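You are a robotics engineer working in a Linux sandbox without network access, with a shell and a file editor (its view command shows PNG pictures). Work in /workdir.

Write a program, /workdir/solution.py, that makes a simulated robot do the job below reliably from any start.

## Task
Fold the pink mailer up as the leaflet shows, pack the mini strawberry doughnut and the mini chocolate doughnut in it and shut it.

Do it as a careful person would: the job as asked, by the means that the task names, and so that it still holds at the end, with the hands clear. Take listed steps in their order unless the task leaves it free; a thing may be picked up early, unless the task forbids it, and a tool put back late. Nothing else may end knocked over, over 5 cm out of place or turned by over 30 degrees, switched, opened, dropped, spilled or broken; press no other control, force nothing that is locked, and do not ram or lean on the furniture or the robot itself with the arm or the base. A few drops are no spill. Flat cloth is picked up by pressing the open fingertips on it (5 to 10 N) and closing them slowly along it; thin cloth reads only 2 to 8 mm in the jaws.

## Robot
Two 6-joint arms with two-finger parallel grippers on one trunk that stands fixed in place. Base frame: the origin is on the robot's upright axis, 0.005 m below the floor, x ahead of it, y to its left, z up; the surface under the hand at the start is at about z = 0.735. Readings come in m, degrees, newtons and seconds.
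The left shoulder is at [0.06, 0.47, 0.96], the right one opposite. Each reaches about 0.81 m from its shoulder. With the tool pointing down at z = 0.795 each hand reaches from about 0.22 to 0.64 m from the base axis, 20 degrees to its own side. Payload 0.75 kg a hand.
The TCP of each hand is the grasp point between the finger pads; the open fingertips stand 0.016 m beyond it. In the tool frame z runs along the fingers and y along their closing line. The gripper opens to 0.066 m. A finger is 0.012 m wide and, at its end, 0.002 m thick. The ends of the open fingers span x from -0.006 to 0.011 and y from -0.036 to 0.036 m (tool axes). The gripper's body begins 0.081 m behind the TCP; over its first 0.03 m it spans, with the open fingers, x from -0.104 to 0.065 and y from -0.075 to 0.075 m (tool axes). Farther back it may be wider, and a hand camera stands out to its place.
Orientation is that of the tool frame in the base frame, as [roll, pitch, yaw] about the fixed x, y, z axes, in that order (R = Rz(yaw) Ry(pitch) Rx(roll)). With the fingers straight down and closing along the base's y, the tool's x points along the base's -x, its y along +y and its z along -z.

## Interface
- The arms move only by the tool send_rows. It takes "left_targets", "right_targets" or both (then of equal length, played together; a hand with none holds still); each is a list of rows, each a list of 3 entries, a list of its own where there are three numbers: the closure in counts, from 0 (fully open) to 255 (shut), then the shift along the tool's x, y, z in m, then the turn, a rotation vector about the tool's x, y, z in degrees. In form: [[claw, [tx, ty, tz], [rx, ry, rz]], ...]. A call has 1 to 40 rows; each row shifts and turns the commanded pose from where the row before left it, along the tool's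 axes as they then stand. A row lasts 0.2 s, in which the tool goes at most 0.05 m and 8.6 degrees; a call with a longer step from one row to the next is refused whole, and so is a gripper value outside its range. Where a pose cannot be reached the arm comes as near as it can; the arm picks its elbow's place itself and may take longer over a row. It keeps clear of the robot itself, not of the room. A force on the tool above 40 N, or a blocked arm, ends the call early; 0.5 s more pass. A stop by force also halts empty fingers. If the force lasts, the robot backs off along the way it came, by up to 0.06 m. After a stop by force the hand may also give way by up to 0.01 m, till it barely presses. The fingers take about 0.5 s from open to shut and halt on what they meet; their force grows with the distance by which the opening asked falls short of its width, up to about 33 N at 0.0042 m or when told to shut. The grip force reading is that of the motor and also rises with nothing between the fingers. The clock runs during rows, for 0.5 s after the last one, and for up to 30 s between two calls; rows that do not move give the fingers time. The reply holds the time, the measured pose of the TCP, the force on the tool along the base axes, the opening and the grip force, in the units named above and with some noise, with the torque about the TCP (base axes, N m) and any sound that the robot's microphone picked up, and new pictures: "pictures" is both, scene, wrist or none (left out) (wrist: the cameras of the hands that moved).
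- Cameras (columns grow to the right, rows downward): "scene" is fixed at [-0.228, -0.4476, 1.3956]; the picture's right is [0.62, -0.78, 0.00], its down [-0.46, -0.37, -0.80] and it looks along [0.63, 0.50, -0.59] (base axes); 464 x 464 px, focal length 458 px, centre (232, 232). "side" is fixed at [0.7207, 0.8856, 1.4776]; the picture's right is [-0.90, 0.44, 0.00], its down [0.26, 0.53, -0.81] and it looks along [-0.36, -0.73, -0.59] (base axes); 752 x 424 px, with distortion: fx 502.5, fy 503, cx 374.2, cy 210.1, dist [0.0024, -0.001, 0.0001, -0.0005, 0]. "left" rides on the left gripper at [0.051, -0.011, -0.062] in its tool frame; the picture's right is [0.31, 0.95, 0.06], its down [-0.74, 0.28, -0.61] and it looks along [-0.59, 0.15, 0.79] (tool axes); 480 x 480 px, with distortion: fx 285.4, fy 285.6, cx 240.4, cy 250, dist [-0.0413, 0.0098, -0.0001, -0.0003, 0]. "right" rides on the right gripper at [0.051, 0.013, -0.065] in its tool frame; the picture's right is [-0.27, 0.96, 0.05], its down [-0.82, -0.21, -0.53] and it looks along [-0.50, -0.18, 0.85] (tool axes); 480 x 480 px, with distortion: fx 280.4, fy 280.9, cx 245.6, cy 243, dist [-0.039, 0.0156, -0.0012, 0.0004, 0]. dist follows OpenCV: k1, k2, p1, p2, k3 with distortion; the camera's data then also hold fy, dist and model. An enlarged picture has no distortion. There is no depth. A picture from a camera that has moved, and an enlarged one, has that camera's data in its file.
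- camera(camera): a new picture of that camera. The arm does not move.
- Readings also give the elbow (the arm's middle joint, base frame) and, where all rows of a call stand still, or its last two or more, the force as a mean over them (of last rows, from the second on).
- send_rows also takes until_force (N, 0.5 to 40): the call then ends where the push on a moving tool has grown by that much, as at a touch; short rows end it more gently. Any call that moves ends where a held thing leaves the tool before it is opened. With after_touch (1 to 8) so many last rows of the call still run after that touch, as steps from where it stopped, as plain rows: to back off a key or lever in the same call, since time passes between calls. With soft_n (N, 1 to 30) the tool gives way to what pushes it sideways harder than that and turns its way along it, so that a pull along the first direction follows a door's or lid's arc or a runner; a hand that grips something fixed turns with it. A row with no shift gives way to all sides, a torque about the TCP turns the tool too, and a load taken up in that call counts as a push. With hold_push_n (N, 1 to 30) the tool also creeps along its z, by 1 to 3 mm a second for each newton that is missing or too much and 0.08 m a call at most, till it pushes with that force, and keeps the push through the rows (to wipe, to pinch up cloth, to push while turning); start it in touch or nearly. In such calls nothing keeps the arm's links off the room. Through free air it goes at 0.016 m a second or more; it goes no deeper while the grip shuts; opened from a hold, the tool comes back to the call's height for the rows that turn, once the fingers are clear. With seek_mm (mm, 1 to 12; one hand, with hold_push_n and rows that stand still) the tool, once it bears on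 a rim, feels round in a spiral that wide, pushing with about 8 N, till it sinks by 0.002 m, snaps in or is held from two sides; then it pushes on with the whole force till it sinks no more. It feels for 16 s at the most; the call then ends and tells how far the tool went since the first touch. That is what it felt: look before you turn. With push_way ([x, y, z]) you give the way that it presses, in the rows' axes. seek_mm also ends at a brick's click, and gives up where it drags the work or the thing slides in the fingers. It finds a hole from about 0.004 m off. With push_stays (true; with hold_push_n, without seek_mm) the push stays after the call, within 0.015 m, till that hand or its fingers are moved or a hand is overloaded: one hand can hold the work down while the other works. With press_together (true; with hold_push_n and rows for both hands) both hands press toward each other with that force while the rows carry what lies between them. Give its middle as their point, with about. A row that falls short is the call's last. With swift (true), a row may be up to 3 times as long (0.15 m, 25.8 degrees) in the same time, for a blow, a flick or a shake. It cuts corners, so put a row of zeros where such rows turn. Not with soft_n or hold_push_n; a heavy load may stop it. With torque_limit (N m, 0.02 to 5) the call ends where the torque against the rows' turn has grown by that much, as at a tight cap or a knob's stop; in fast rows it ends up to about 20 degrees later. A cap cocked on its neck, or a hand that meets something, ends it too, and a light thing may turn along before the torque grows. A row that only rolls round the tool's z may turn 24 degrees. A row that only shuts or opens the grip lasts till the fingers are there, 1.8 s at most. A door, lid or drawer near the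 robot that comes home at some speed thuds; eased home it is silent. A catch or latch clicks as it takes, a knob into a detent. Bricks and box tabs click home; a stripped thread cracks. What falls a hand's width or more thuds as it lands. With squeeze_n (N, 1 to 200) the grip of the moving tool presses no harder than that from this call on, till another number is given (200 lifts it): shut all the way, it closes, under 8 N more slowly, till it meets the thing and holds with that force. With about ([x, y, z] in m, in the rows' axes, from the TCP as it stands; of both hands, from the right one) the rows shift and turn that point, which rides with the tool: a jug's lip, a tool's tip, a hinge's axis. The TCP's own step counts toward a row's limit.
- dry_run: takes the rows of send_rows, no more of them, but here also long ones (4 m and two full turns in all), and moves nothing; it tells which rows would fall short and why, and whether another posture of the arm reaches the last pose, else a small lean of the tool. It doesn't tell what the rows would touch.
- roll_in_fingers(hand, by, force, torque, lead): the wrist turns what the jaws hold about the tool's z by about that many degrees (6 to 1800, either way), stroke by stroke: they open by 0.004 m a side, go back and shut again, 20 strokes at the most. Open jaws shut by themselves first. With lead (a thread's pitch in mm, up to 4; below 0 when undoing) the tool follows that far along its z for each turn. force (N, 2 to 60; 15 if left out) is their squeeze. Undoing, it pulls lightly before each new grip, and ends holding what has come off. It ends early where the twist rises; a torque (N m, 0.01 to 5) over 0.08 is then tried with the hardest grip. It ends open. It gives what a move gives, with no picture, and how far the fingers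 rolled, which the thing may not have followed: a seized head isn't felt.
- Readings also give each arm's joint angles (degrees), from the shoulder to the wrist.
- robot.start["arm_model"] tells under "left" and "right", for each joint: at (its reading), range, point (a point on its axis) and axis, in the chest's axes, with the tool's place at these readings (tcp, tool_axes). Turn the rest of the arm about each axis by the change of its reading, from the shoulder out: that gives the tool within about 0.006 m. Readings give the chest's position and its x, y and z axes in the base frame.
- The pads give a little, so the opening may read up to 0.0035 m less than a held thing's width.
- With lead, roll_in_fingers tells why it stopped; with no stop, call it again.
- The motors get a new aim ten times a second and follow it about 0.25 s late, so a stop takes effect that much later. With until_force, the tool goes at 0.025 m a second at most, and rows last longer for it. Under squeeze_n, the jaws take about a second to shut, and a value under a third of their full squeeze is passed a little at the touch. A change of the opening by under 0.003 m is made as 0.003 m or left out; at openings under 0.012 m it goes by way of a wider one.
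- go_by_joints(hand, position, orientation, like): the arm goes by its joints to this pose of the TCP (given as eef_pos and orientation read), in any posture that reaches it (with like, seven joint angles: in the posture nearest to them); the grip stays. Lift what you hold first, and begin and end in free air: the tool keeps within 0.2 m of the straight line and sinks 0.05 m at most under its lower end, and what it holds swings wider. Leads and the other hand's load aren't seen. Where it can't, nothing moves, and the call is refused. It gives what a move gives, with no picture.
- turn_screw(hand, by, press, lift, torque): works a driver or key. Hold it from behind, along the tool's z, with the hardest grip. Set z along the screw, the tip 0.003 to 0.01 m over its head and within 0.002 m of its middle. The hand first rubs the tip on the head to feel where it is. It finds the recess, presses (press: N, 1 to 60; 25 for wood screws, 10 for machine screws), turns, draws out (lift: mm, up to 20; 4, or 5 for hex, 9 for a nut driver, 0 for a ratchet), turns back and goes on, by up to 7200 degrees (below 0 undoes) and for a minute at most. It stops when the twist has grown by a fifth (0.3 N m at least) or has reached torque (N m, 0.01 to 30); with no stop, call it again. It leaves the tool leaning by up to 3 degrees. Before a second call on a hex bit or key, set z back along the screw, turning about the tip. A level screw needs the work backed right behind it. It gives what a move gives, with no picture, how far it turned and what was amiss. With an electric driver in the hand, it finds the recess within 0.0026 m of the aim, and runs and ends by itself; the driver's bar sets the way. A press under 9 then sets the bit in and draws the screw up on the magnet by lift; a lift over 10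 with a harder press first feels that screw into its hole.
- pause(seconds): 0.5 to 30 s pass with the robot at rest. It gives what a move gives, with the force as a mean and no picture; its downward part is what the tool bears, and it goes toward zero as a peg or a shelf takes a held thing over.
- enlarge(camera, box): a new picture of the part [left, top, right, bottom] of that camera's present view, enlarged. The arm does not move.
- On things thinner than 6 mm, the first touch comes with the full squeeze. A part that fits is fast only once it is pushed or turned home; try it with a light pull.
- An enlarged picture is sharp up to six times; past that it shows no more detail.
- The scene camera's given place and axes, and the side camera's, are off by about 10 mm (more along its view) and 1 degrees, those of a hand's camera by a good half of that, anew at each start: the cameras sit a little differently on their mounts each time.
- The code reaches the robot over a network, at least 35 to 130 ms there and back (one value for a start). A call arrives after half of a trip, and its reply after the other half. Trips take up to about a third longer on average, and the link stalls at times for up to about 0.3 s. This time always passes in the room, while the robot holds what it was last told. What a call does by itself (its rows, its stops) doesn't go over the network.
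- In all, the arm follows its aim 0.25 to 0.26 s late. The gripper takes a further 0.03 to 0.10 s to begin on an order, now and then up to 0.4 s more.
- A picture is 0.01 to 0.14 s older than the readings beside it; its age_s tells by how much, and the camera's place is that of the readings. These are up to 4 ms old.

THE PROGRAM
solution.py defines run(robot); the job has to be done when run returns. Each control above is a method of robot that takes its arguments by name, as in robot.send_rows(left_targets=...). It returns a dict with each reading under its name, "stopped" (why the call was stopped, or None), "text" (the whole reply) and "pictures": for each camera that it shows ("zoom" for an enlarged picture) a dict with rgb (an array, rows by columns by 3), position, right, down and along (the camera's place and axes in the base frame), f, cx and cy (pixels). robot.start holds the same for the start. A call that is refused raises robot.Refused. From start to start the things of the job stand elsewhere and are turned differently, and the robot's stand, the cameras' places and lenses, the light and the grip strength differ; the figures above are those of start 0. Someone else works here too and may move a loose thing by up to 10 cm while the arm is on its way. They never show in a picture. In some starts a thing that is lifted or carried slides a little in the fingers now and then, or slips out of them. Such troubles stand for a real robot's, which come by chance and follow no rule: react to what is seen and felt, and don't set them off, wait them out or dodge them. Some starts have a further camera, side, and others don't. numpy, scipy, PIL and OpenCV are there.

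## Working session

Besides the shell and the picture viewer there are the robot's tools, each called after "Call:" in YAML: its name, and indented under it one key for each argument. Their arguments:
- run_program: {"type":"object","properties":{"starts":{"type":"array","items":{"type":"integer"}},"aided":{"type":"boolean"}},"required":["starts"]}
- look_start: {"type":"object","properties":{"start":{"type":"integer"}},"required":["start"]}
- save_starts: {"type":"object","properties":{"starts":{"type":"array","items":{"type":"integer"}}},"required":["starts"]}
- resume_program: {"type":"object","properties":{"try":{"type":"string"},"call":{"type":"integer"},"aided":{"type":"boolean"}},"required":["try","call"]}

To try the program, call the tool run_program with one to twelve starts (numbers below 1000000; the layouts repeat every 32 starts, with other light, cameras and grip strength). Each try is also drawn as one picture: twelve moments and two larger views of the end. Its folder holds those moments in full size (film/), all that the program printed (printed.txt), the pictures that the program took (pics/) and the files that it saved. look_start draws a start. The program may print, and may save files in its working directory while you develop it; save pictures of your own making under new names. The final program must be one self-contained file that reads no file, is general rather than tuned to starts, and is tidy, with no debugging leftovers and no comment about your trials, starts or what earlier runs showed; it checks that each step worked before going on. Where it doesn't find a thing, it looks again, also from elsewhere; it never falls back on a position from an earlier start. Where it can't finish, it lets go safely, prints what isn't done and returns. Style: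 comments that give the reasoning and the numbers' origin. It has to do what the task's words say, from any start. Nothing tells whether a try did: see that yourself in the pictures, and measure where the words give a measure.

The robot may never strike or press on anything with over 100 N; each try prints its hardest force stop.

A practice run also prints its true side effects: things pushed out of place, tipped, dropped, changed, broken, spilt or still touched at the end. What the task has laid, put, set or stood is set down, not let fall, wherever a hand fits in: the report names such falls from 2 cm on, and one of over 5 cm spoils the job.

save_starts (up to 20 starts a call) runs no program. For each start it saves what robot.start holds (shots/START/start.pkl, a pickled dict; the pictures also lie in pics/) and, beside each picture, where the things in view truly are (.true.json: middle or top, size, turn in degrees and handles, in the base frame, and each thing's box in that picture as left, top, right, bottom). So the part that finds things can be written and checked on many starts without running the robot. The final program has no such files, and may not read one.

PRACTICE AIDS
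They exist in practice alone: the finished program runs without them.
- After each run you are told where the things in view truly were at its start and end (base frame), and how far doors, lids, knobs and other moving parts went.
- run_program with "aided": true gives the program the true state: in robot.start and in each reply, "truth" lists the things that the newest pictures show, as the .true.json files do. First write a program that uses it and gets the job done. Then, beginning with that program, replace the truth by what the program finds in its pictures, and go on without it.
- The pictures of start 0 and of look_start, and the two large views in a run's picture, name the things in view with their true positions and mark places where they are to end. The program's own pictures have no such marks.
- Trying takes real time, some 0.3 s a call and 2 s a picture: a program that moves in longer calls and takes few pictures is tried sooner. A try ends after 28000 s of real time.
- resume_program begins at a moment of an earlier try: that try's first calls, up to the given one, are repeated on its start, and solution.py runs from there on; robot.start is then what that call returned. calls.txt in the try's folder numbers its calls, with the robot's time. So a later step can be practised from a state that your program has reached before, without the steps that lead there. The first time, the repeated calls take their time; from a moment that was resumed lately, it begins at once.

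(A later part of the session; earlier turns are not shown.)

```bash
cd /workdir && wc -l src/*.py dev/*.py
```

```text
    71 src/a_geom.py
   364 src/b_arm.py
    80 src/c_mailer.py
   284 src/d_sight.py
   174 src/e_find.py
   164 src/f_bench.py
   451 src/g_job.py
   221 src/h_plan.py
    18 dev/band.py
    49 dev/calfit.py
    36 dev/calmodel.py
     2 dev/dry.py
    50 dev/e1.py
    23 dev/e2.py
    31 dev/e3.py
    19 dev/e4.py
    32 dev/env.py
    18 dev/geom0.py
    41 dev/h1.py
    70 dev/h2.py
    31 dev/h3.py
    41 dev/h4.py
   188 dev/hooks.py
    34 dev/kin.py
    35 dev/lib0.py
    26 dev/lib1.py
   150 dev/lib2.py
    31 dev/mock.py
    12 dev/mont.py
    48 dev/outline.py
    15 dev/plan32.py
    14 dev/q.py
     8 dev/sub.py
    17 dev/sweep.py
    20 dev/top.py
     8 dev/v.py
     7 dev/x.py
  2883 total
```

```bash
cd /workdir && cat src/a_geom.py src/b_arm.py
```

```text
"""Folds the pink mailer, packs the two doughnuts and shuts the lid.

Lengths are in mm and angles in degrees (joint angles in radians) unless a name says otherwise.
"""
import re
from collections import namedtuple
from contextlib import suppress
from functools import lru_cache
from itertools import product

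import cv2
import numpy as np
from scipy.ndimage import gaussian_filter, gaussian_filter1d
from scipy.optimize import least_squares
from scipy.spatial.transform import Rotation

X, Y, Z = np.eye(3)
NO_FORCE = (0, 0, 0)


class Trouble(Exception):
    """A step cannot be done, or did not work."""


def vec(*values):
    return np.array(values, float)


def unit(v):
    return np.asarray(v, float) / np.linalg.norm(v)


def turn(axis, degrees):
    return spin(axis, np.radians(degrees))


def spin(axis, radians):
    x, y, z = axis
    k = np.array([[0, -z, y], [z, 0, -x], [-y, x, 0]], float)
    return np.eye(3) + np.sin(radians) * k + (1 - np.cos(radians)) * k @ k


def turn_between(r0, r1):
    """Rotation vector (degrees, in r0's axes) that leads from r0 to r1."""
    return Rotation.from_matrix(r0.T @ r1).as_rotvec(degrees=True)


class Pose:
    """A rigid motion; calling it moves points."""

    def __init__(self, p=(0, 0, 0), r=np.eye(3)):
        self.p, self.r = np.asarray(p, float), r

    def __call__(self, points):
        return np.asarray(points, float) @ self.r.T + self.p

    def __mul__(self, other):
        return Pose(self(other.p), self.r @ other.r)

    def inverse(self):
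        return Pose(-self.p @ self.r, self.r.T)


def aim(azimuth, dip, roll=0, lean=0):
    """Tool orientation that points along `azimuth`, `dip` below the level.

    At roll 0 the jaws close level and the hand camera hangs below. `lean` then tips
    the whole hand toward -x.
    """
    level = np.column_stack([-Z, Y, X])
    return turn(Y, -lean) @ turn(Z, azimuth) @ turn(Y, dip) @ level @ turn(Z, roll)


# ---------------------------------------------------------------- arms

# Link sizes, from robot.start["arm_model"].
UPPER_ARM = vec(59.55, 0, 300)
FOREARM, WRIST_TO_TCP = 300.0, 200.0
ELBOW_STRAIGHT = np.arctan2(UPPER_ARM[0], UPPER_ARM[2])
# The joints' ranges, less a margin for the offsets that commands are given.
Q_LOW = np.radians([-170, -100, 15, -170, -100, -170])
Q_HIGH = np.radians([170, 68, 175, 170, 123, 170])
FINGERTIP = vec(2.1, 0, 16)  # the middle between the finger ends, in the tool frame
OPEN = 66.0
# The joints give way like springs (N mm per radian), so a force is had by aiming beyond.
JOINT_STIFFNESS = 1e3 * vec(100, 265, 227, 25, 80, 10)

# The hand as boxes, from the fingertips: rail, camera, bracket, body and wrist.
HAND_BOXES = np.array([((-27, 23), (-75, 75), (-127, -97)), ((42, 63), (-22, 22), (-97, -77)),
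                       ((-106, -62), (-25, 25), (-160, -110)), ((-37, 33), (-35, 35), (-236, -127))], float)
HAND_POINTS = np.vstack([np.stack(np.meshgrid(*[np.linspace(*span, 4) for span in box]), -1).reshape(-1, 3)
                         for box in HAND_BOXES] + [np.zeros(3)])
# The hand camera's place, from the fingertips, and the middle of the part of its view that the fingers leave free.
CAMERA, SIGHT = vec(49, 0, -80), vec(-0.42, 0, 0.9)
# The plate that carries the arms overhangs the table: its front, underside and top.
PLATE_FRONT, PLATE_LOW, PLATE_TOP = 168, 785, 833

# Ways round an obstacle for the left hand, shortest first; going up counts double, as what is carried stays low.
DETOURS = sorted((vec(*d) for d in product((0, -60, -120, 60), (0, 70, 140), (0, 50, 110))),
                 key=lambda d: np.linalg.norm(d * (1, 1, 2)))

Step = namedtuple("Step", "q width force")


class Arm:
    """Kinematics of one arm, its errors, and what it was last told."""

    def __init__(self, name, reading):
        self.name = name
        self.side = 1 if name == "left" else -1
        self.shoulder = vec(60, 470 * self.side, 960.2)
        self.q_error = np.zeros(6)  # true joint angles less the read ones
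        self.base_error = np.zeros(3)
        self.camera_error = np.zeros(6)
        self.palette = None  # for each colour in this hand's pictures, how likely it is the mailer's
        self.now = Step(self.read(reading), 1e3 * reading[name + "_width"], np.zeros(3))
        self.command = self.now.q
        self.last_moved = self.now.q
        self.heading = np.zeros(6)  # the way in which each joint last moved

    def links(self, q):
        """The pose of each link at its joint, then that of the TCP."""
        waist = Pose(self.shoulder, spin(Z, q[0]))
        upper = waist * Pose(r=spin(Y, q[1]))
        elbow = upper * Pose(UPPER_ARM, spin(Y, q[2]))
        forearm = elbow * Pose(FOREARM * Z, spin(Z, q[3]))
        wrist = forearm * Pose(r=spin(Y, q[4]))
        flange = wrist * Pose(r=spin(Z, q[5]))
        return waist, upper, elbow, forearm, wrist, flange, flange * Pose(WRIST_TO_TCP * Z)

    def tcp(self, q):
        return self.links(q)[-1]

    def inverse(self, tcp, flipped=False):
        """Joint angles for a TCP pose, with the wrist bent the usual way or flipped."""
        w = tcp.p - WRIST_TO_TCP * tcp.r[:, 2] - self.shoulder
        upper = np.linalg.norm(UPPER_ARM)
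        far = min(np.linalg.norm(w), upper + FOREARM - 0.01)
        slope = np.arctan2(np.hypot(w[0], w[1]), w[2])
        q0 = np.arctan2(w[1], w[0])
        q1 = slope - np.arccos((upper**2 + far**2 - FOREARM**2) / (2 * upper * far)) - ELBOW_STRAIGHT
        q2 = slope + np.arccos((FOREARM**2 + far**2 - upper**2) / (2 * FOREARM * far)) - q1
        m = (spin(Z, q0) @ spin(Y, q1 + q2)).T @ tcp.r
        q3, q4, q5 = np.arctan2(m[1, 2], m[0, 2]), np.arccos(min(m[2, 2], 1)), np.arctan2(m[2, 1], -m[2, 0])
        if flipped:
            q3, q4, q5 = q3 - np.copysign(np.pi, q3), -q4, q5 - np.copysign(np.pi, q5)
        return vec(q0, q1, q2, q3, q4, q5)

    def read(self, reading):
        """Joint angles of a reading; the pose is given with more digits than the angles are."""
        r = Rotation.from_euler("xyz", reading[self.name + "_orientation"], degrees=True).as_matrix()
        tcp = Pose(1e3 * np.array(reading[self.name + "_eef_pos"]), r)
        return self.inverse(tcp, flipped=reading[self.name + "_joint angles"][5] < 0)

    def as_read(self, q):
        d, m = np.degrees(q), -self.side
        return [m * d[0], d[1], 0.0, d[2], m * d[3], d[4], m * d[5]]

    def true_tcp(self, q):
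        return Pose(self.base_error) * self.tcp(q + self.q_error)

    def tip(self, q):
        """Where the fingertips truly are when the joints read q."""
        return self.true_tcp(q) * Pose(FINGERTIP)

    def solve(self, tip, flipped=False):
        tcp = Pose(-self.base_error) * tip * Pose(-FINGERTIP)
        q = self.inverse(tcp, flipped) - self.q_error
        if (q < Q_LOW).any() or (q > Q_HIGH).any():
            raise Trouble(f"the {self.name} hand cannot reach {tip.p.round()} (joints {np.degrees(q).round()})")
        return q

    def between(self, start, goal, stride=1):
        """Even steps of the joints, each short enough for `stride` rows."""
        count = 1 + int(np.abs(goal - start).max() / np.radians(10 * stride))
        while True:
            qs = np.linspace(start, goal, count + 1)
            tcps = [self.tcp(q) for q in qs]
            excess = max(max(np.linalg.norm(b.p - a.p) / 25, np.linalg.norm(turn_between(a.r, b.r)) / 5.5)
                         for a, b in zip(tcps, tcps[1:])) / stride
            if excess < 1:
                return qs[1:]
            count = 1 + int(count * excess)

    def joint_torques(self, links, point, force, joints=6):
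        axes = (Z, Y, Y, Z, Y, Z)
        return vec(*[np.cross(point - link.p, force) @ link.r @ axis * (j < joints)
                     for j, (link, axis) in enumerate(zip(links, axes))])

    def aim_for(self, step):
        """The joint command under which the arm comes to rest at step.q, pushing with step.force."""
        q, links = step.q, self.links(step.q)
        # Each link's mass (kg) and its centre; they give the sag and the load-dependent friction.
        masses = ((1, 0.79, (20, 0, 226)), (2, 0.32, (0, 0, 106)), (3, 0.41, (0, 0, -49)),
                  (4, 0.2, (0, 0, 70)), (5, 0.6, (-25, 0, 110)))
        weight = 1e-3 * sum(self.joint_torques(links, links[k](c), -9.81 * m * Z, k + 1) for k, m, c in masses)
        sag = vec(0, 0.172, 0.15, 0.5, 0, 0) * weight
        friction = vec(0.17, 0.55 + 0.068 * abs(weight[1]), 0.45, 0.24, 0.26, 0.2)
        change = q - self.last_moved
        moves = (np.abs(change) > 1e-3) | (change * self.heading > 0)
        self.heading = np.where(moves, np.sign(change), self.heading)
        self.last_moved = np.where(moves, q, self.last_moved)
        push = self.joint_torques(links, links[-1](FINGERTIP), step.force) / JOINT_STIFFNESS
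        return q + np.radians(friction * self.heading - sag) + push

    def row(self, step):
        """The row that leads from the last command to this step."""
        before = self.tcp(self.command)
        self.command, self.now = self.aim_for(step), step
        after = self.tcp(self.command)
        closure = float(np.clip(255 * (1 - step.width / OPEN), 0, 255))
        return [closure, (1e-3 * (after.p - before.p) @ before.r).tolist(), turn_between(before.r, after.r).tolist()]


def hand_gap(tip, width, points):
    """How far a hand, with its tapering fingers and what may be between them, keeps from the points."""
    half = width / 2
    fingers = [((-x, x), (-y, y), z) for x, y, z in (
        (max(half, 9), half + 6, (-25, 0)), (19, half + 20, (-60, -25)), (28, half + 28, (-97, -60)))]
    boxes, local = np.vstack([HAND_BOXES, fingers]), tip.inverse()(points)[:, None]
    return np.maximum(boxes[..., 0] - local, local - boxes[..., 1]).max(2).min()


def leaflet_gap(leaflet, points):
    """How far points are from the leaflet, an A3 sheet that leans back by 27 degrees."""
    x, y, z = leaflet.inverse()(points).T
    return np.max([0.45 * z - 0.89 * x, np.abs(y) - 210, z - 265], axis=0)


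class Rig:
    """Plays joint paths on the robot. things() gives the table's height and points on what stands on it."""

    def __init__(self, robot, things):
        self.robot = robot
        self.reading = robot.start
        self.arms = {1: Arm("left", robot.start), -1: Arm("right", robot.start)}
        self.leaflet = None
        self.things = things

    def room(self, tip):
        """How far a hand at this pose keeps from the robot's plate and from the leaflet."""
        points = tip(HAND_POINTS)
        gap = np.maximum(points[:, 0] - PLATE_FRONT, points[:, 2] - PLATE_TOP).min()
        return min(gap, leaflet_gap(self.leaflet, points).min()) if self.leaflet else gap

    def clearance(self, arm, width):
        """A function of the joint angles: how far the hand then keeps from everything."""
        table, points = self.things()
        other = self.arms[-arm.side]
        points = np.vstack([points, other.tip(other.now.q)(HAND_POINTS)])

        def gap(q):
            tip = arm.tip(q)
            return min(self.room(tip), hand_gap(tip, width, points), tip(HAND_POINTS)[:, 2].min() - table)

        return gap

    def route(self, arm, goal, width):
        """Joint angles that lead to the goal 20 mm clear of everything, by the shortest detour that is needed."""
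        start, gap = arm.now.q, self.clearance(arm, width)
        needed, best = min(20, gap(start) - 3, gap(goal) - 3), (-np.inf, None)
        for offset, share in product(DETOURS, (0.5, 0.2, 0.8)):
            via = start + share * (goal - start)
            try:
                via = arm.solve(Pose(offset * (1, arm.side, 1)) * arm.tip(via), via[4] < 0) if offset.any() else via
            except Trouble:
                continue
            qs, least = np.vstack([arm.between(start, via, 2), arm.between(via, goal, 2)]), np.inf
            for q in qs:
                least = min(least, gap(q))
                if least <= best[0]:
                    break
            else:
                best = least, via
            if best[0] >= needed:
                break
        return np.vstack([arm.between(start, best[1]), arm.between(best[1], goal)])

    def call(self, control, **arguments):
        try:
            self.reading = control(**arguments)
        except self.robot.Refused as refusal:
            raise Trouble(f"a move was refused: {refusal}") from None

    def sync(self, arm):
        """Rows are relative and their errors add up; an absolute move makes the command known again."""
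        tcp = arm.tcp(arm.command)
        self.call(self.robot.go_by_joints, hand=arm.name, position=(1e-3 * tcp.p).tolist(),
                  orientation=Rotation.from_matrix(tcp.r).as_euler("xyz", degrees=True).tolist(),
                  like=arm.as_read(arm.command))

    def play(self, paths, **options):
        """paths: {arm: steps}. One more row at the end lets the joints arrive."""
        done, count = 0, 1 + max(len(path) for path in paths.values())
        while done < count:
            batch = range(done, min(done + 40, count))
            rows = {arm.name + "_targets": [arm.row(path[min(i, len(path) - 1)]) for i in batch]
                    for arm, path in paths.items()}
            self.call(self.robot.send_rows, **rows, **options)
            text, stopped = self.reading["text"], self.reading["stopped"]
            if not stopped and "out of reach" not in text:
                done = batch.stop
                continue
            for arm in paths:
                arm.command = arm.read(self.reading)
                arm.now = Step(arm.command, arm.now.width, np.zeros(3))
                self.sync(arm)
            # Card that brushes both fingers counts as held, so it may "leave the tool" harmlessly.
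            row = re.search(r"stopped in row (\d+).*left the tool", text)
            if not row:
                raise Trouble(f"a move was cut short: {stopped or 'out of reach'}")
            done += int(row.group(1))

    def width(self, arm):
        return 1e3 * self.reading[arm.name + "_width"]


class To(namedtuple("To", "p r width force finger", defaults=(None, None, None, None, 0))):
    """A waypoint; what is left out stays as it is.

    p is the middle between the fingertips, or with finger = +1 or -1 the end of the pad
    on that side of the tool's y. force is what the hand is to push with.
    """

    def middle(self, r, width):
        return vec(*self.p) - r[:, 1] * self.finger * width / 2

    def moved(self, offset):
        return self._replace(p=vec(*self.p) + offset)

    def back(self, distance, width=None):
        """The same pose drawn back along the fingers, without the push."""
        return self._replace(p=vec(*self.p) - distance * self.r[:, 2], force=NO_FORCE,
                             width=self.width if width is None else width)


def sighting(target, azimuth, dip, distance, roll=0):
    """The waypoint from which the hand camera sees a point from that far."""
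    r = aim(azimuth, dip, roll)
    return To(vec(*target) - r @ (CAMERA + distance * SIGHT), r, OPEN)


class Hand:
    """An arm as seen from a frame on the table.

    With mirror = -1 the frame's y is turned round, so that a move written for the left
    side of the mailer serves the right side too.
    """

    def __init__(self, rig, arm, frame, mirror):
        self.rig, self.arm, self.frame = rig, arm, frame
        self.flip = np.diag([1.0, mirror, 1.0])

    def to_base(self, p, r):
        return self.frame() * Pose(self.flip @ p, self.flip @ r @ self.flip)

    def from_base(self, pose):
        local = self.frame().inverse() * pose
        return Pose(self.flip @ local.p, self.flip @ local.r @ self.flip)

    def pose(self):
        return self.from_base(self.arm.tip(self.arm.now.q))

    def measured(self):
        return self.from_base(self.arm.tip(self.arm.read(self.rig.reading)))

    def solve(self, p, r, flipped, margin=0):
        tip = self.to_base(p, r)
        if self.rig.room(tip) < margin:
            raise Trouble(f"the {self.arm.name} hand has no room at {tip.p.round()}")
        return self.arm.solve(tip, flipped)

    def gap(self, way):
        """How far the hand keeps from everything at a waypoint."""
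        return self.rig.clearance(self.arm, way.width)(self.solve(way.middle(way.r, way.width), way.r, False))

    def can(self, way, flipped=False):
        """Whether the hand reaches a waypoint with some room to spare."""
        try:
            q = self.solve(way.middle(way.r, way.width or 0), way.r, flipped, margin=6)
        except Trouble:
            return False
        return bool(np.all((q > Q_LOW + 0.03) & (q < Q_HIGH - 0.03)) and abs(q[4]) > 0.2)

    def path(self, ways, pace):
        """Steps along straight lines through the waypoints, `pace` mm a row at most."""
        last, here, steps = self.arm.now, self.pose(), []
        for way in ways:
            r = here.r if way.r is None else way.r
            width = last.width if way.width is None else way.width
            p = here.p if way.p is None else way.middle(r, width)
            force = last.force if way.force is None else self.frame().r @ self.flip @ way.force
            swing = turn_between(here.r, r)
            count = int(np.ceil(max(1, np.linalg.norm(p - here.p) / pace, np.linalg.norm(swing) / 5,
                                    np.linalg.norm(force - last.force) / 6,
                                    abs(way.finger * (width - last.width)) / 6)))
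            q = last.q
            for t in np.arange(1, count + 1) / count:
                between = here.r @ Rotation.from_rotvec(t * swing, degrees=True).as_matrix()
                q, before = self.solve(here.p + t * (p - here.p), between, q[4] < 0), q
                if np.abs(q - before).max() > 1.0:
                    raise Trouble(f"the {self.arm.name} wrist would have to flip over")
                steps.append(Step(q, last.width + t * (width - last.width), last.force + t * (force - last.force)))
            last, here = steps[-1], Pose(p, r)
        return steps

    def move(self, *ways, pace=8, dwell=0.0, **options):
        steps = self.path(ways, pace)
        self.rig.play({self.arm: steps + steps[-1:] * round(dwell / 0.2)}, **options)

    def travel(self, way, flipped=False):
        """Goes through free air, with all joints turning evenly."""
        start = self.arm.now
        width = start.width if way.width is None else way.width
        goal = self.solve(way.middle(way.r, width), way.r, flipped)
        steps = [Step(q, width, np.zeros(3)) for q in self.rig.route(self.arm, goal, max(width, self.width()))]
        if flipped != (start.q[4] < 0):
            # Rows cannot tell the two bends of the wrist apart, so the straight wrist is passed by an absolute move.
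            self.rig.play({self.arm: [start] + [step for step in steps if step.q[4] * np.sign(goal[4]) < -0.2]})
            steps = [step for step in steps if step.q[4] * np.sign(goal[4]) > 0.2] or steps[-1:]
            self.arm.row(steps[0])
            self.rig.sync(self.arm)
        self.rig.play({self.arm: steps})
        self.rig.sync(self.arm)

    def check_place(self):
        """The hand is normally within 6 mm of its aim; more means that it is blocked or has slipped off."""
        if np.linalg.norm(self.measured().p - self.pose().p) > 10:
            raise Trouble(f"the {self.arm.name} hand is blocked or has slipped off")

    def shift(self, offset, **options):
        self.move(To(force=NO_FORCE), To(self.pose().p + offset), **options)

    def width(self):
        return self.rig.width(self.arm)
```

```bash
cd /workdir && cat src/c_mailer.py src/d_sight.py
```

```text
# ---------------------------------------------------------------- the mailer

# The mailer's frame lies on the table under the middle of its floor: u points to the lid,
# v to the left. The sizes were measured on rectified pictures of the flat blank.
CARD = 2.7
FLOOR_U, FLOOR_V = 47.4, 93.2
EAR_V, EAR_END = 89.85, 133.7
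TOP_V, INNER_V, INNER_END = 164.3, 171.15, 240.7
LID_U, FLAP_U, FLAP_END, WING_V = 118.5, 210.0, 275.8, 82.0
BLANK_MIDDLE = vec(50, 0, 0)  # its centre of area

Panel = namedtuple("Panel", "parent pivot axis outline")


def both_halves(half):
    return half + [(u, -v) for u, v in half[::-1] if v]


def make_panels():
    """Panels by name, parents first. Names of paired panels carry their side, +1 for the left."""
    panels = {
        "floor": Panel(None, (0, 0), Z, both_halves([(-FLOOR_U, FLOOR_V), (FLOOR_U, FLOOR_V)])),
        "front": Panel("floor", (-FLOOR_U, 0), Y, both_halves(
            [(-107.5, 0), (-109.1, 5.8), (-113, 9.6), (-118.4, 11.2), (-118.4, EAR_V), (-FLOOR_U, EAR_V)])),
        "back": Panel("floor", (FLOOR_U, 0), -Y, both_halves([(FLOOR_U, EAR_V), (LID_U, EAR_V)])),
        "lid": Panel("back", (LID_U, 0), -Y, both_halves([(LID_U, WING_V), (FLAP_U, WING_V)])),
        "flap": Panel("lid", (FLAP_U, 0), -Y, both_halves(
            [(FLAP_U, 78), (253.5, 77.9), (261.2, 76.4), (268.5, 72), (274, 64), (FLAP_END, 55)])),
    }
    ear = [(50.9, EAR_V), (50.9, 129.3), (55, EAR_END), (100.7, EAR_END), (115.4, 108.8), (116.5, EAR_V)]
    wing = [(122, WING_V), (122.8, 93), (126, 103.5), (130, 111), (139.5, 124.7), (148, 134),
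            (160.3, 144.5), (181.8, 144.6), (204.8, WING_V)]
    inner = [(-45, INNER_V), (-42, INNER_END), (-10.4, INNER_END), (-8.1, 243.8),
             (8.1, 243.8), (10.4, INNER_END), (42, INNER_END), (45, INNER_V)]
    for side in (1, -1):
        for name, parent, hinge, outline in (
                ("front ear", "front", EAR_V, [(-u, v) for u, v in ear]),
                ("back ear", "back", EAR_V, ear),
                ("wing", "lid", WING_V, wing),
                ("outer", "floor", FLOOR_V, [(-49.2, FLOOR_V), (-49.2, TOP_V), (49.2, TOP_V), (49.2, FLOOR_V)]),
                ("top", ("outer", side), TOP_V, [(-45, TOP_V), (-45, INNER_V), (45, INNER_V), (45, TOP_V)]),
                ("inner", ("top", side), INNER_V, inner)):
            panels[name, side] = Panel(parent, (0, side * hinge), side * X, [(u, side * v) for u, v in outline])
    return panels


PANELS = make_panels()


@lru_cache(256)
def crease(name, angle):
    """The motion of a panel against its parent; creases turn about the middle of the card."""
    panel = PANELS[name]
    pivot, r = vec(*panel.pivot, CARD / 2), turn(panel.axis, angle)
    return Pose(pivot - r @ pivot, r)


def frame_at(place):
    return Pose(vec(*place[:3]), turn(Z, place[3]))


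class Mailer:
    """Where the mailer lies and how far each crease is folded."""

    def __init__(self, place):
        self.place = vec(*place)  # x, y, z and yaw
        self.angles = dict.fromkeys(PANELS, 0.0)

    def frame(self):
        return frame_at(self.place)

    def panel_poses(self):
        """For each panel, the motion from its place in the flat blank to the base frame."""
        poses = {None: self.frame()}
        for name, panel in PANELS.items():
            poses[name] = poses[panel.parent] * crease(name, self.angles[name])
        del poses[None]
        return poses


# ---------------------------------------------------------------- seeing

DARK = 48  # the robot is darker than this in every channel
COLOUR_CELLS = (40, 40, 26)


def small_motion(six):
    return Pose(six[:3], cv2.Rodrigues(np.radians(six[3:]))[0])


def sample(image, pixels, outside=0.0):
    """The image's values at an array (1-D or 2-D) of pixel positions."""
    grid = np.asarray(pixels, np.float32)
    values = cv2.remap(image, grid.reshape(-1, grid.shape[-2], 2), None, cv2.INTER_LINEAR, borderValue=outside)
    return values.reshape(grid.shape[:-1] + image.shape[2:])


def rough_pink(rgb):
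    """The well lit pink: it lacks green, as red tables do too, but these are much darker in blue."""
    red, green, blue = rgb.transpose(2, 0, 1)
    tinted = (red * blue > 1.1 * green**2) & (red > 1.1 * green) & (red > 70)
    level = np.percentile(blue[tinted], 95) if tinted.any() else 0
    return (tinted & (blue > 0.75 * level)).astype(np.float32)


def colour_bins(rgb):
    """Each pixel's cell in a table of colours by redness, blueness and brightness (all logarithmic)."""
    red, green, blue = np.log(rgb).transpose(2, 0, 1)
    cells = (25 * (red - green + 0.4), 25 * (blue - green + 1), 8 * (green - 2.5))
    return np.ravel_multi_index([cell.astype(int) for cell in cells], COLOUR_CELLS, mode="clip")


class View:
    """One picture of a hand camera."""

    def __init__(self, arm, reply):
        picture = reply["pictures"][arm.name]
        self.arm, self.q = arm, arm.read(reply)
        axes = np.column_stack([picture[k] for k in ("right", "down", "along")])
        self.mount = arm.tcp(self.q).inverse() * Pose(1e3 * np.array(picture["position"]), axes)
        self.nudge = np.zeros(6)  # lets the view be matched on its own while the arm's errors are unknown
        self.focal = vec(picture["f"], picture.get("fy", picture["f"]))
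        self.centre = vec(picture["cx"], picture["cy"]) - 0.5
        self.distortion = picture.get("dist", np.zeros(5))[:4]
        self.rgb = cv2.GaussianBlur(picture["rgb"].astype(np.float32), (0, 0), 0.8) + 4
        # Cut edges of the card are dark too, but thinner than any part of the robot.
        dark = cv2.morphologyEx((self.rgb.max(2) < DARK).astype(np.uint8), cv2.MORPH_OPEN, np.ones((5, 5)))
        self.open = 1 - cv2.dilate(dark | self.plate(), np.ones((5, 5))).astype(np.float32)
        self.colours = colour_bins(self.rgb)
        self.pink = rough_pink(self.rgb) if arm.palette is None else arm.palette[self.colours]

    def pose(self):
        return self.arm.true_tcp(self.q) * self.mount * small_motion(self.arm.camera_error + self.nudge)

    def plate(self):
        """The pixels that the robot's plate may hide, which is too light to be told by its colour."""
        camera, (rows, columns) = self.pose(), np.indices(self.rgb.shape[:2], np.float32)
        rays = np.dstack([(np.dstack([columns, rows]) - self.centre) / self.focal, np.ones_like(rows)]) @ camera.r.T
        run = rays[..., 0] / np.maximum(-rays[..., 2], 1e-3)
        ahead = np.minimum(*[run * max(camera.p[2] - z, 0) for z in (PLATE_LOW, PLATE_TOP)])
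        return camera.p[0] + ahead < PLATE_FRONT + 12

    def project(self, points):
        return self.pixels(self.pose().inverse()(points))

    def pixels(self, seen):
        """Pixel positions of points given in the camera's axes."""
        k1, k2, p1, p2 = self.distortion
        x, y = (np.clip(seen[..., i] / np.maximum(seen[..., 2], 1), -20, 20) for i in (0, 1))
        rr = np.minimum(x * x + y * y, 3)
        gain = 1 + k1 * rr + k2 * rr * rr + 2 * (p1 * y + p2 * x)
        return np.stack([x * gain + p2 * rr, y * gain + p1 * rr], -1) * self.focal + self.centre


def edge_samples():
    """Points every 4 mm along the panels' outlines: their panel, place and outward direction."""
    rows = []
    for k, panel in enumerate(PANELS.values()):
        corners = np.array(panel.outline, np.float32)
        sense = np.sign(cv2.contourArea(corners, oriented=True))
        for a, b in zip(corners, np.roll(corners, -1, 0)):
            count, (du, dv) = int(np.linalg.norm(b - a) / 4), sense * unit(b - a)
            rows += [(k, *(a + (b - a) * (i + 0.5) / count), 0, dv, -du, 0) for i in range(count)]
    rows = np.array(rows)
    return rows[:, 0].astype(int), rows[:, 1:4], rows[:, 4:]


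def panel_chart():
    """For each square millimetre of the flat blank, the number of its panel."""
    chart = np.full((600, 600), -1, np.int32)
    for k, panel in enumerate(PANELS.values()):
        cv2.fillPoly(chart, [np.rint(np.array(panel.outline) + 300).astype(np.int32)], k)
    return chart.T


EDGE_PANEL, EDGE_POINT, EDGE_OUT = edge_samples()
CHART = panel_chart()
Edges = namedtuple("Edges", "panel point pixel normal")


def panels_seen(mailer, view):
    """The panels' turns and shifts in the camera's axes, as arrays."""
    camera = view.pose().inverse()
    poses = mailer.panel_poses().values()
    return camera.r @ np.array([pose.r for pose in poses]), camera([pose.p for pose in poses])


def placed(turns, shifts, panel, point):
    return np.einsum("nij,nj->ni", turns[panel], point) + shifts[panel]


def first_hit(turns, eyes, faces, rays):
    """The number of the panel that each ray meets first, or -1."""
    local = rays @ turns
    depth = (faces - eyes[:, 2])[:, None] / (local[..., 2] + 1e-9)
    cell = np.clip(eyes[:, None, :2] + depth[..., None] * local[..., :2] + 300.5, 0, 599).astype(int)
    met = (CHART[cell[..., 0], cell[..., 1]] == np.arange(len(turns))[:, None]) & (depth > 0)
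    return np.where(met.any(0), np.where(met, depth, np.inf).argmin(0), -1)


def expected_edges(mailer, view, inner):
    """The mailer's outline as it should show in the view; with `inner`, also edges before other panels."""
    turns, shifts = panels_seen(mailer, view)
    eyes = -np.einsum("nji,nj->ni", turns, shifts)
    faces = CARD * (eyes[:, 2] > CARD / 2)
    point = EDGE_POINT + faces[EDGE_PANEL, None] * Z
    seen = placed(turns, shifts, EDGE_PANEL, point)
    pixel = view.pixels(seen)
    along, out = (view.pixels(placed(turns, shifts, EDGE_PANEL, point + step)) - pixel
                  for step in (np.cross(Z, EDGE_OUT), EDGE_OUT))
    normal = along[:, ::-1] * (1, -1) / (np.linalg.norm(along, axis=1)[:, None] + 1e-9)
    normal *= np.sign((normal * out).sum(1))[:, None]
    rays, aside = seen / np.maximum(seen[:, 2:], 1), np.pad(normal / view.focal, ((0, 0), (0, 1)))
    shows = first_hit(turns, eyes, faces, rays - 3 * aside) == EDGE_PANEL
    beyond = first_hit(turns, eyes, faces, rays + 4 * aside)
    flush = np.abs((turns[beyond, :, 2] * turns[EDGE_PANEL, :, 2]).sum(1)) > 0.9
    shows &= (beyond < 0) | (inner & ~flush)
    shows &= (seen[:, 2] > 40) & (sample(view.open, pixel) > 0.99)
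    return Edges(EDGE_PANEL[shows], point[shows], pixel[shows], normal[shows])


def find_edges(view, edges, reach):
    """How far (px) along its normal each edge is found from where it was expected; nan if it is not."""
    if not len(edges.panel):
        return np.zeros(0)
    step = 0.25 if reach < 6 else 1.0
    offsets = np.arange(-reach - 3, reach + 3.01, step)
    line = edges.pixel[:, None] + edges.normal[:, None] * offsets[:, None]
    if reach < 6:
        rgb = sample(view.rgb, line)
        slope = np.linalg.norm(gaussian_filter1d(rgb, 0.7 / step, axis=1, order=1), axis=2) / step
        strength = slope / (np.linalg.norm(rgb, axis=2).max(1)[:, None] + 1)
        begins = sample(view.pink, line - 2.5 * edges.normal[:, None]) > 0.3
    else:
        strength = -gaussian_filter1d(sample(view.pink, line), 2, axis=1, order=1) / 3
        begins = True
    peak = (strength >= np.roll(strength, 1, 1)) & (strength >= np.roll(strength, -1, 1)) & (strength > 0.03)
    merit = strength * (1 - 0.4 * np.abs(offsets) / reach) * (peak & begins & (np.abs(offsets) <= reach))
    found = offsets[merit.argmax(1)]
    good = merit.max(1) > 0
    for beside in (-3, 3):
        good &= sample(view.open, edges.pixel + edges.normal * (found + beside)[:, None]) > 0.99
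    return np.where(good, found, np.nan)


def match(mailer, view, reach):
    """The edges that are found, with the pixels at which they are."""
    edges = expected_edges(mailer, view, inner=reach < 6)
    found = find_edges(view, edges, reach)
    edges = edges._replace(pixel=edges.pixel + edges.normal * found[:, None])
    return Edges(*(column[np.isfinite(found)] for column in edges))


def misfit(mailer, view, edges):
    seen = placed(*panels_seen(mailer, view), edges.panel, edges.point)
    return ((view.pixels(seen) - edges.pixel) * edges.normal).sum(1)


def support(mailer, views):
    """The share of the expected outline that is found where it should be."""
    found = np.concatenate([find_edges(view, expected_edges(mailer, view, False), 2) for view in views])
    return np.isfinite(found).sum() / (len(found) + 10)


class Unknown:
    """An entry of an array or a dict that a fit may change, and by about how much."""

    def __init__(self, holder, key, spread):
        self.holder, self.key, self.spread, self.expected = holder, key, spread, holder[key]

    def add(self, change):
        self.holder[self.key] += change * self.spread

    def stray(self):
        return (self.holder[self.key] - self.expected) / self.spread


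def unknowns(array, *spreads):
    return [Unknown(array, i, spread) for i, spread in enumerate(spreads) if spread]


def adjust(mailer, matches, free, noise, rounds=3):
    """Robust Gauss-Newton steps that lay the model on the matched edges; `noise` is in pixels."""
    def errors():
        return np.concatenate([misfit(mailer, view, edges) for view, edges in matches.items()]) / noise

    for _ in range(rounds):
        error, columns = errors(), []
        for unknown in free:
            unknown.add(1e-3)
            columns.append((errors() - error) / 1e-3)
            unknown.add(-1e-3)
        slopes, stray = np.array(columns), vec(*[unknown.stray() for unknown in free])
        change = np.zeros(len(free))
        for _ in range(8):
            # Neighbouring samples err alike, so each counts for a fifth.
            weighted = slopes * 0.2 / (1 + (error + change @ slopes)**2)
            change = -np.linalg.solve(weighted @ slopes.T + np.eye(len(free)), weighted @ error + stray)
        for unknown, amount in zip(free, change):
            unknown.add(amount)


def fit(mailer, views, free, reaches):
    """Matches and adjusts in turn, each time looking less far from the model's edges."""
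    for reach in reaches:
        matches = {view: match(mailer, view, reach) for view in views}
        adjust(mailer, matches, free, reach / 5, rounds=1)
    return matches


def covers(mailer, views, shrink=1):
    """For each view the mask of the pixels that the model covers, made smaller by `shrink`."""
    poses = mailer.panel_poses()
    corners = [poses[name]([(u, v, CARD / 2) for u, v in panel.outline]) for name, panel in PANELS.items()]
    ends, corners = np.cumsum([len(c) for c in corners])[:-1], np.vstack(corners)
    for view in views:
        mask = np.zeros(view.open[::shrink, ::shrink].shape, np.uint8)
        for polygon in np.split((16 / shrink * view.project(corners)).astype(np.int32), ends):
            cv2.fillPoly(mask, [polygon], 1, shift=4)
        yield view, mask


def overlap(mailer, views):
    """How many more pink pixels than others the model covers, at a quarter of the resolution."""
    return sum((mask * (2 * view.pink[::4, ::4] - 1) * view.open[::4, ::4]).sum()
               for view, mask in covers(mailer, views, 4))


def learn_palette(mailer, views):
    """Learns from one camera's views of the flat blank which colours are the mailer's."""
    card, room = np.zeros((2, np.prod(COLOUR_CELLS)))
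    margin = np.ones((25, 25))
    for view, mask in covers(mailer, views):
        lit = view.rgb[cv2.erode(mask, margin) * view.open > 0][None]
        # Panels that stand up later get less light, and show a deeper pink.
        for shade in np.linspace(-0.9, 0.1, 9):
            for depth in (0, 0.3):
                shaded = lit * np.exp(shade * vec(1 - depth, 1, 1))
                card += np.bincount(colour_bins(shaded).ravel(), minlength=card.size) * (1 + shade)**2 / 4
        room += np.bincount(view.colours[cv2.dilate(mask, margin) == 0], minlength=room.size)
    card, room = (gaussian_filter(counts.reshape(COLOUR_CELLS), (1, 1, 0.5)).ravel() for counts in (card, room))
    views[0].arm.palette = (card / (card + room + 1e-5 * card.sum() + 1e-9)).astype(np.float32)
    for view in views:
        view.pink = view.arm.palette[view.colours]


def climb(mailer, views, free):
    """Changes one unknown at a time, in ever smaller steps, as long as the overlap grows."""
    best = overlap(mailer, views)
    for step in (1, 0.5, 0.25, 0.12):
        before = -np.inf
        while best > before:
            before = best
            for unknown in free:
                for change in (step, -step):
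                    unknown.add(change)
                    score = overlap(mailer, views)
                    if score > best + 2:
                        best = score
                        break
                    unknown.add(-change)
    return best
```

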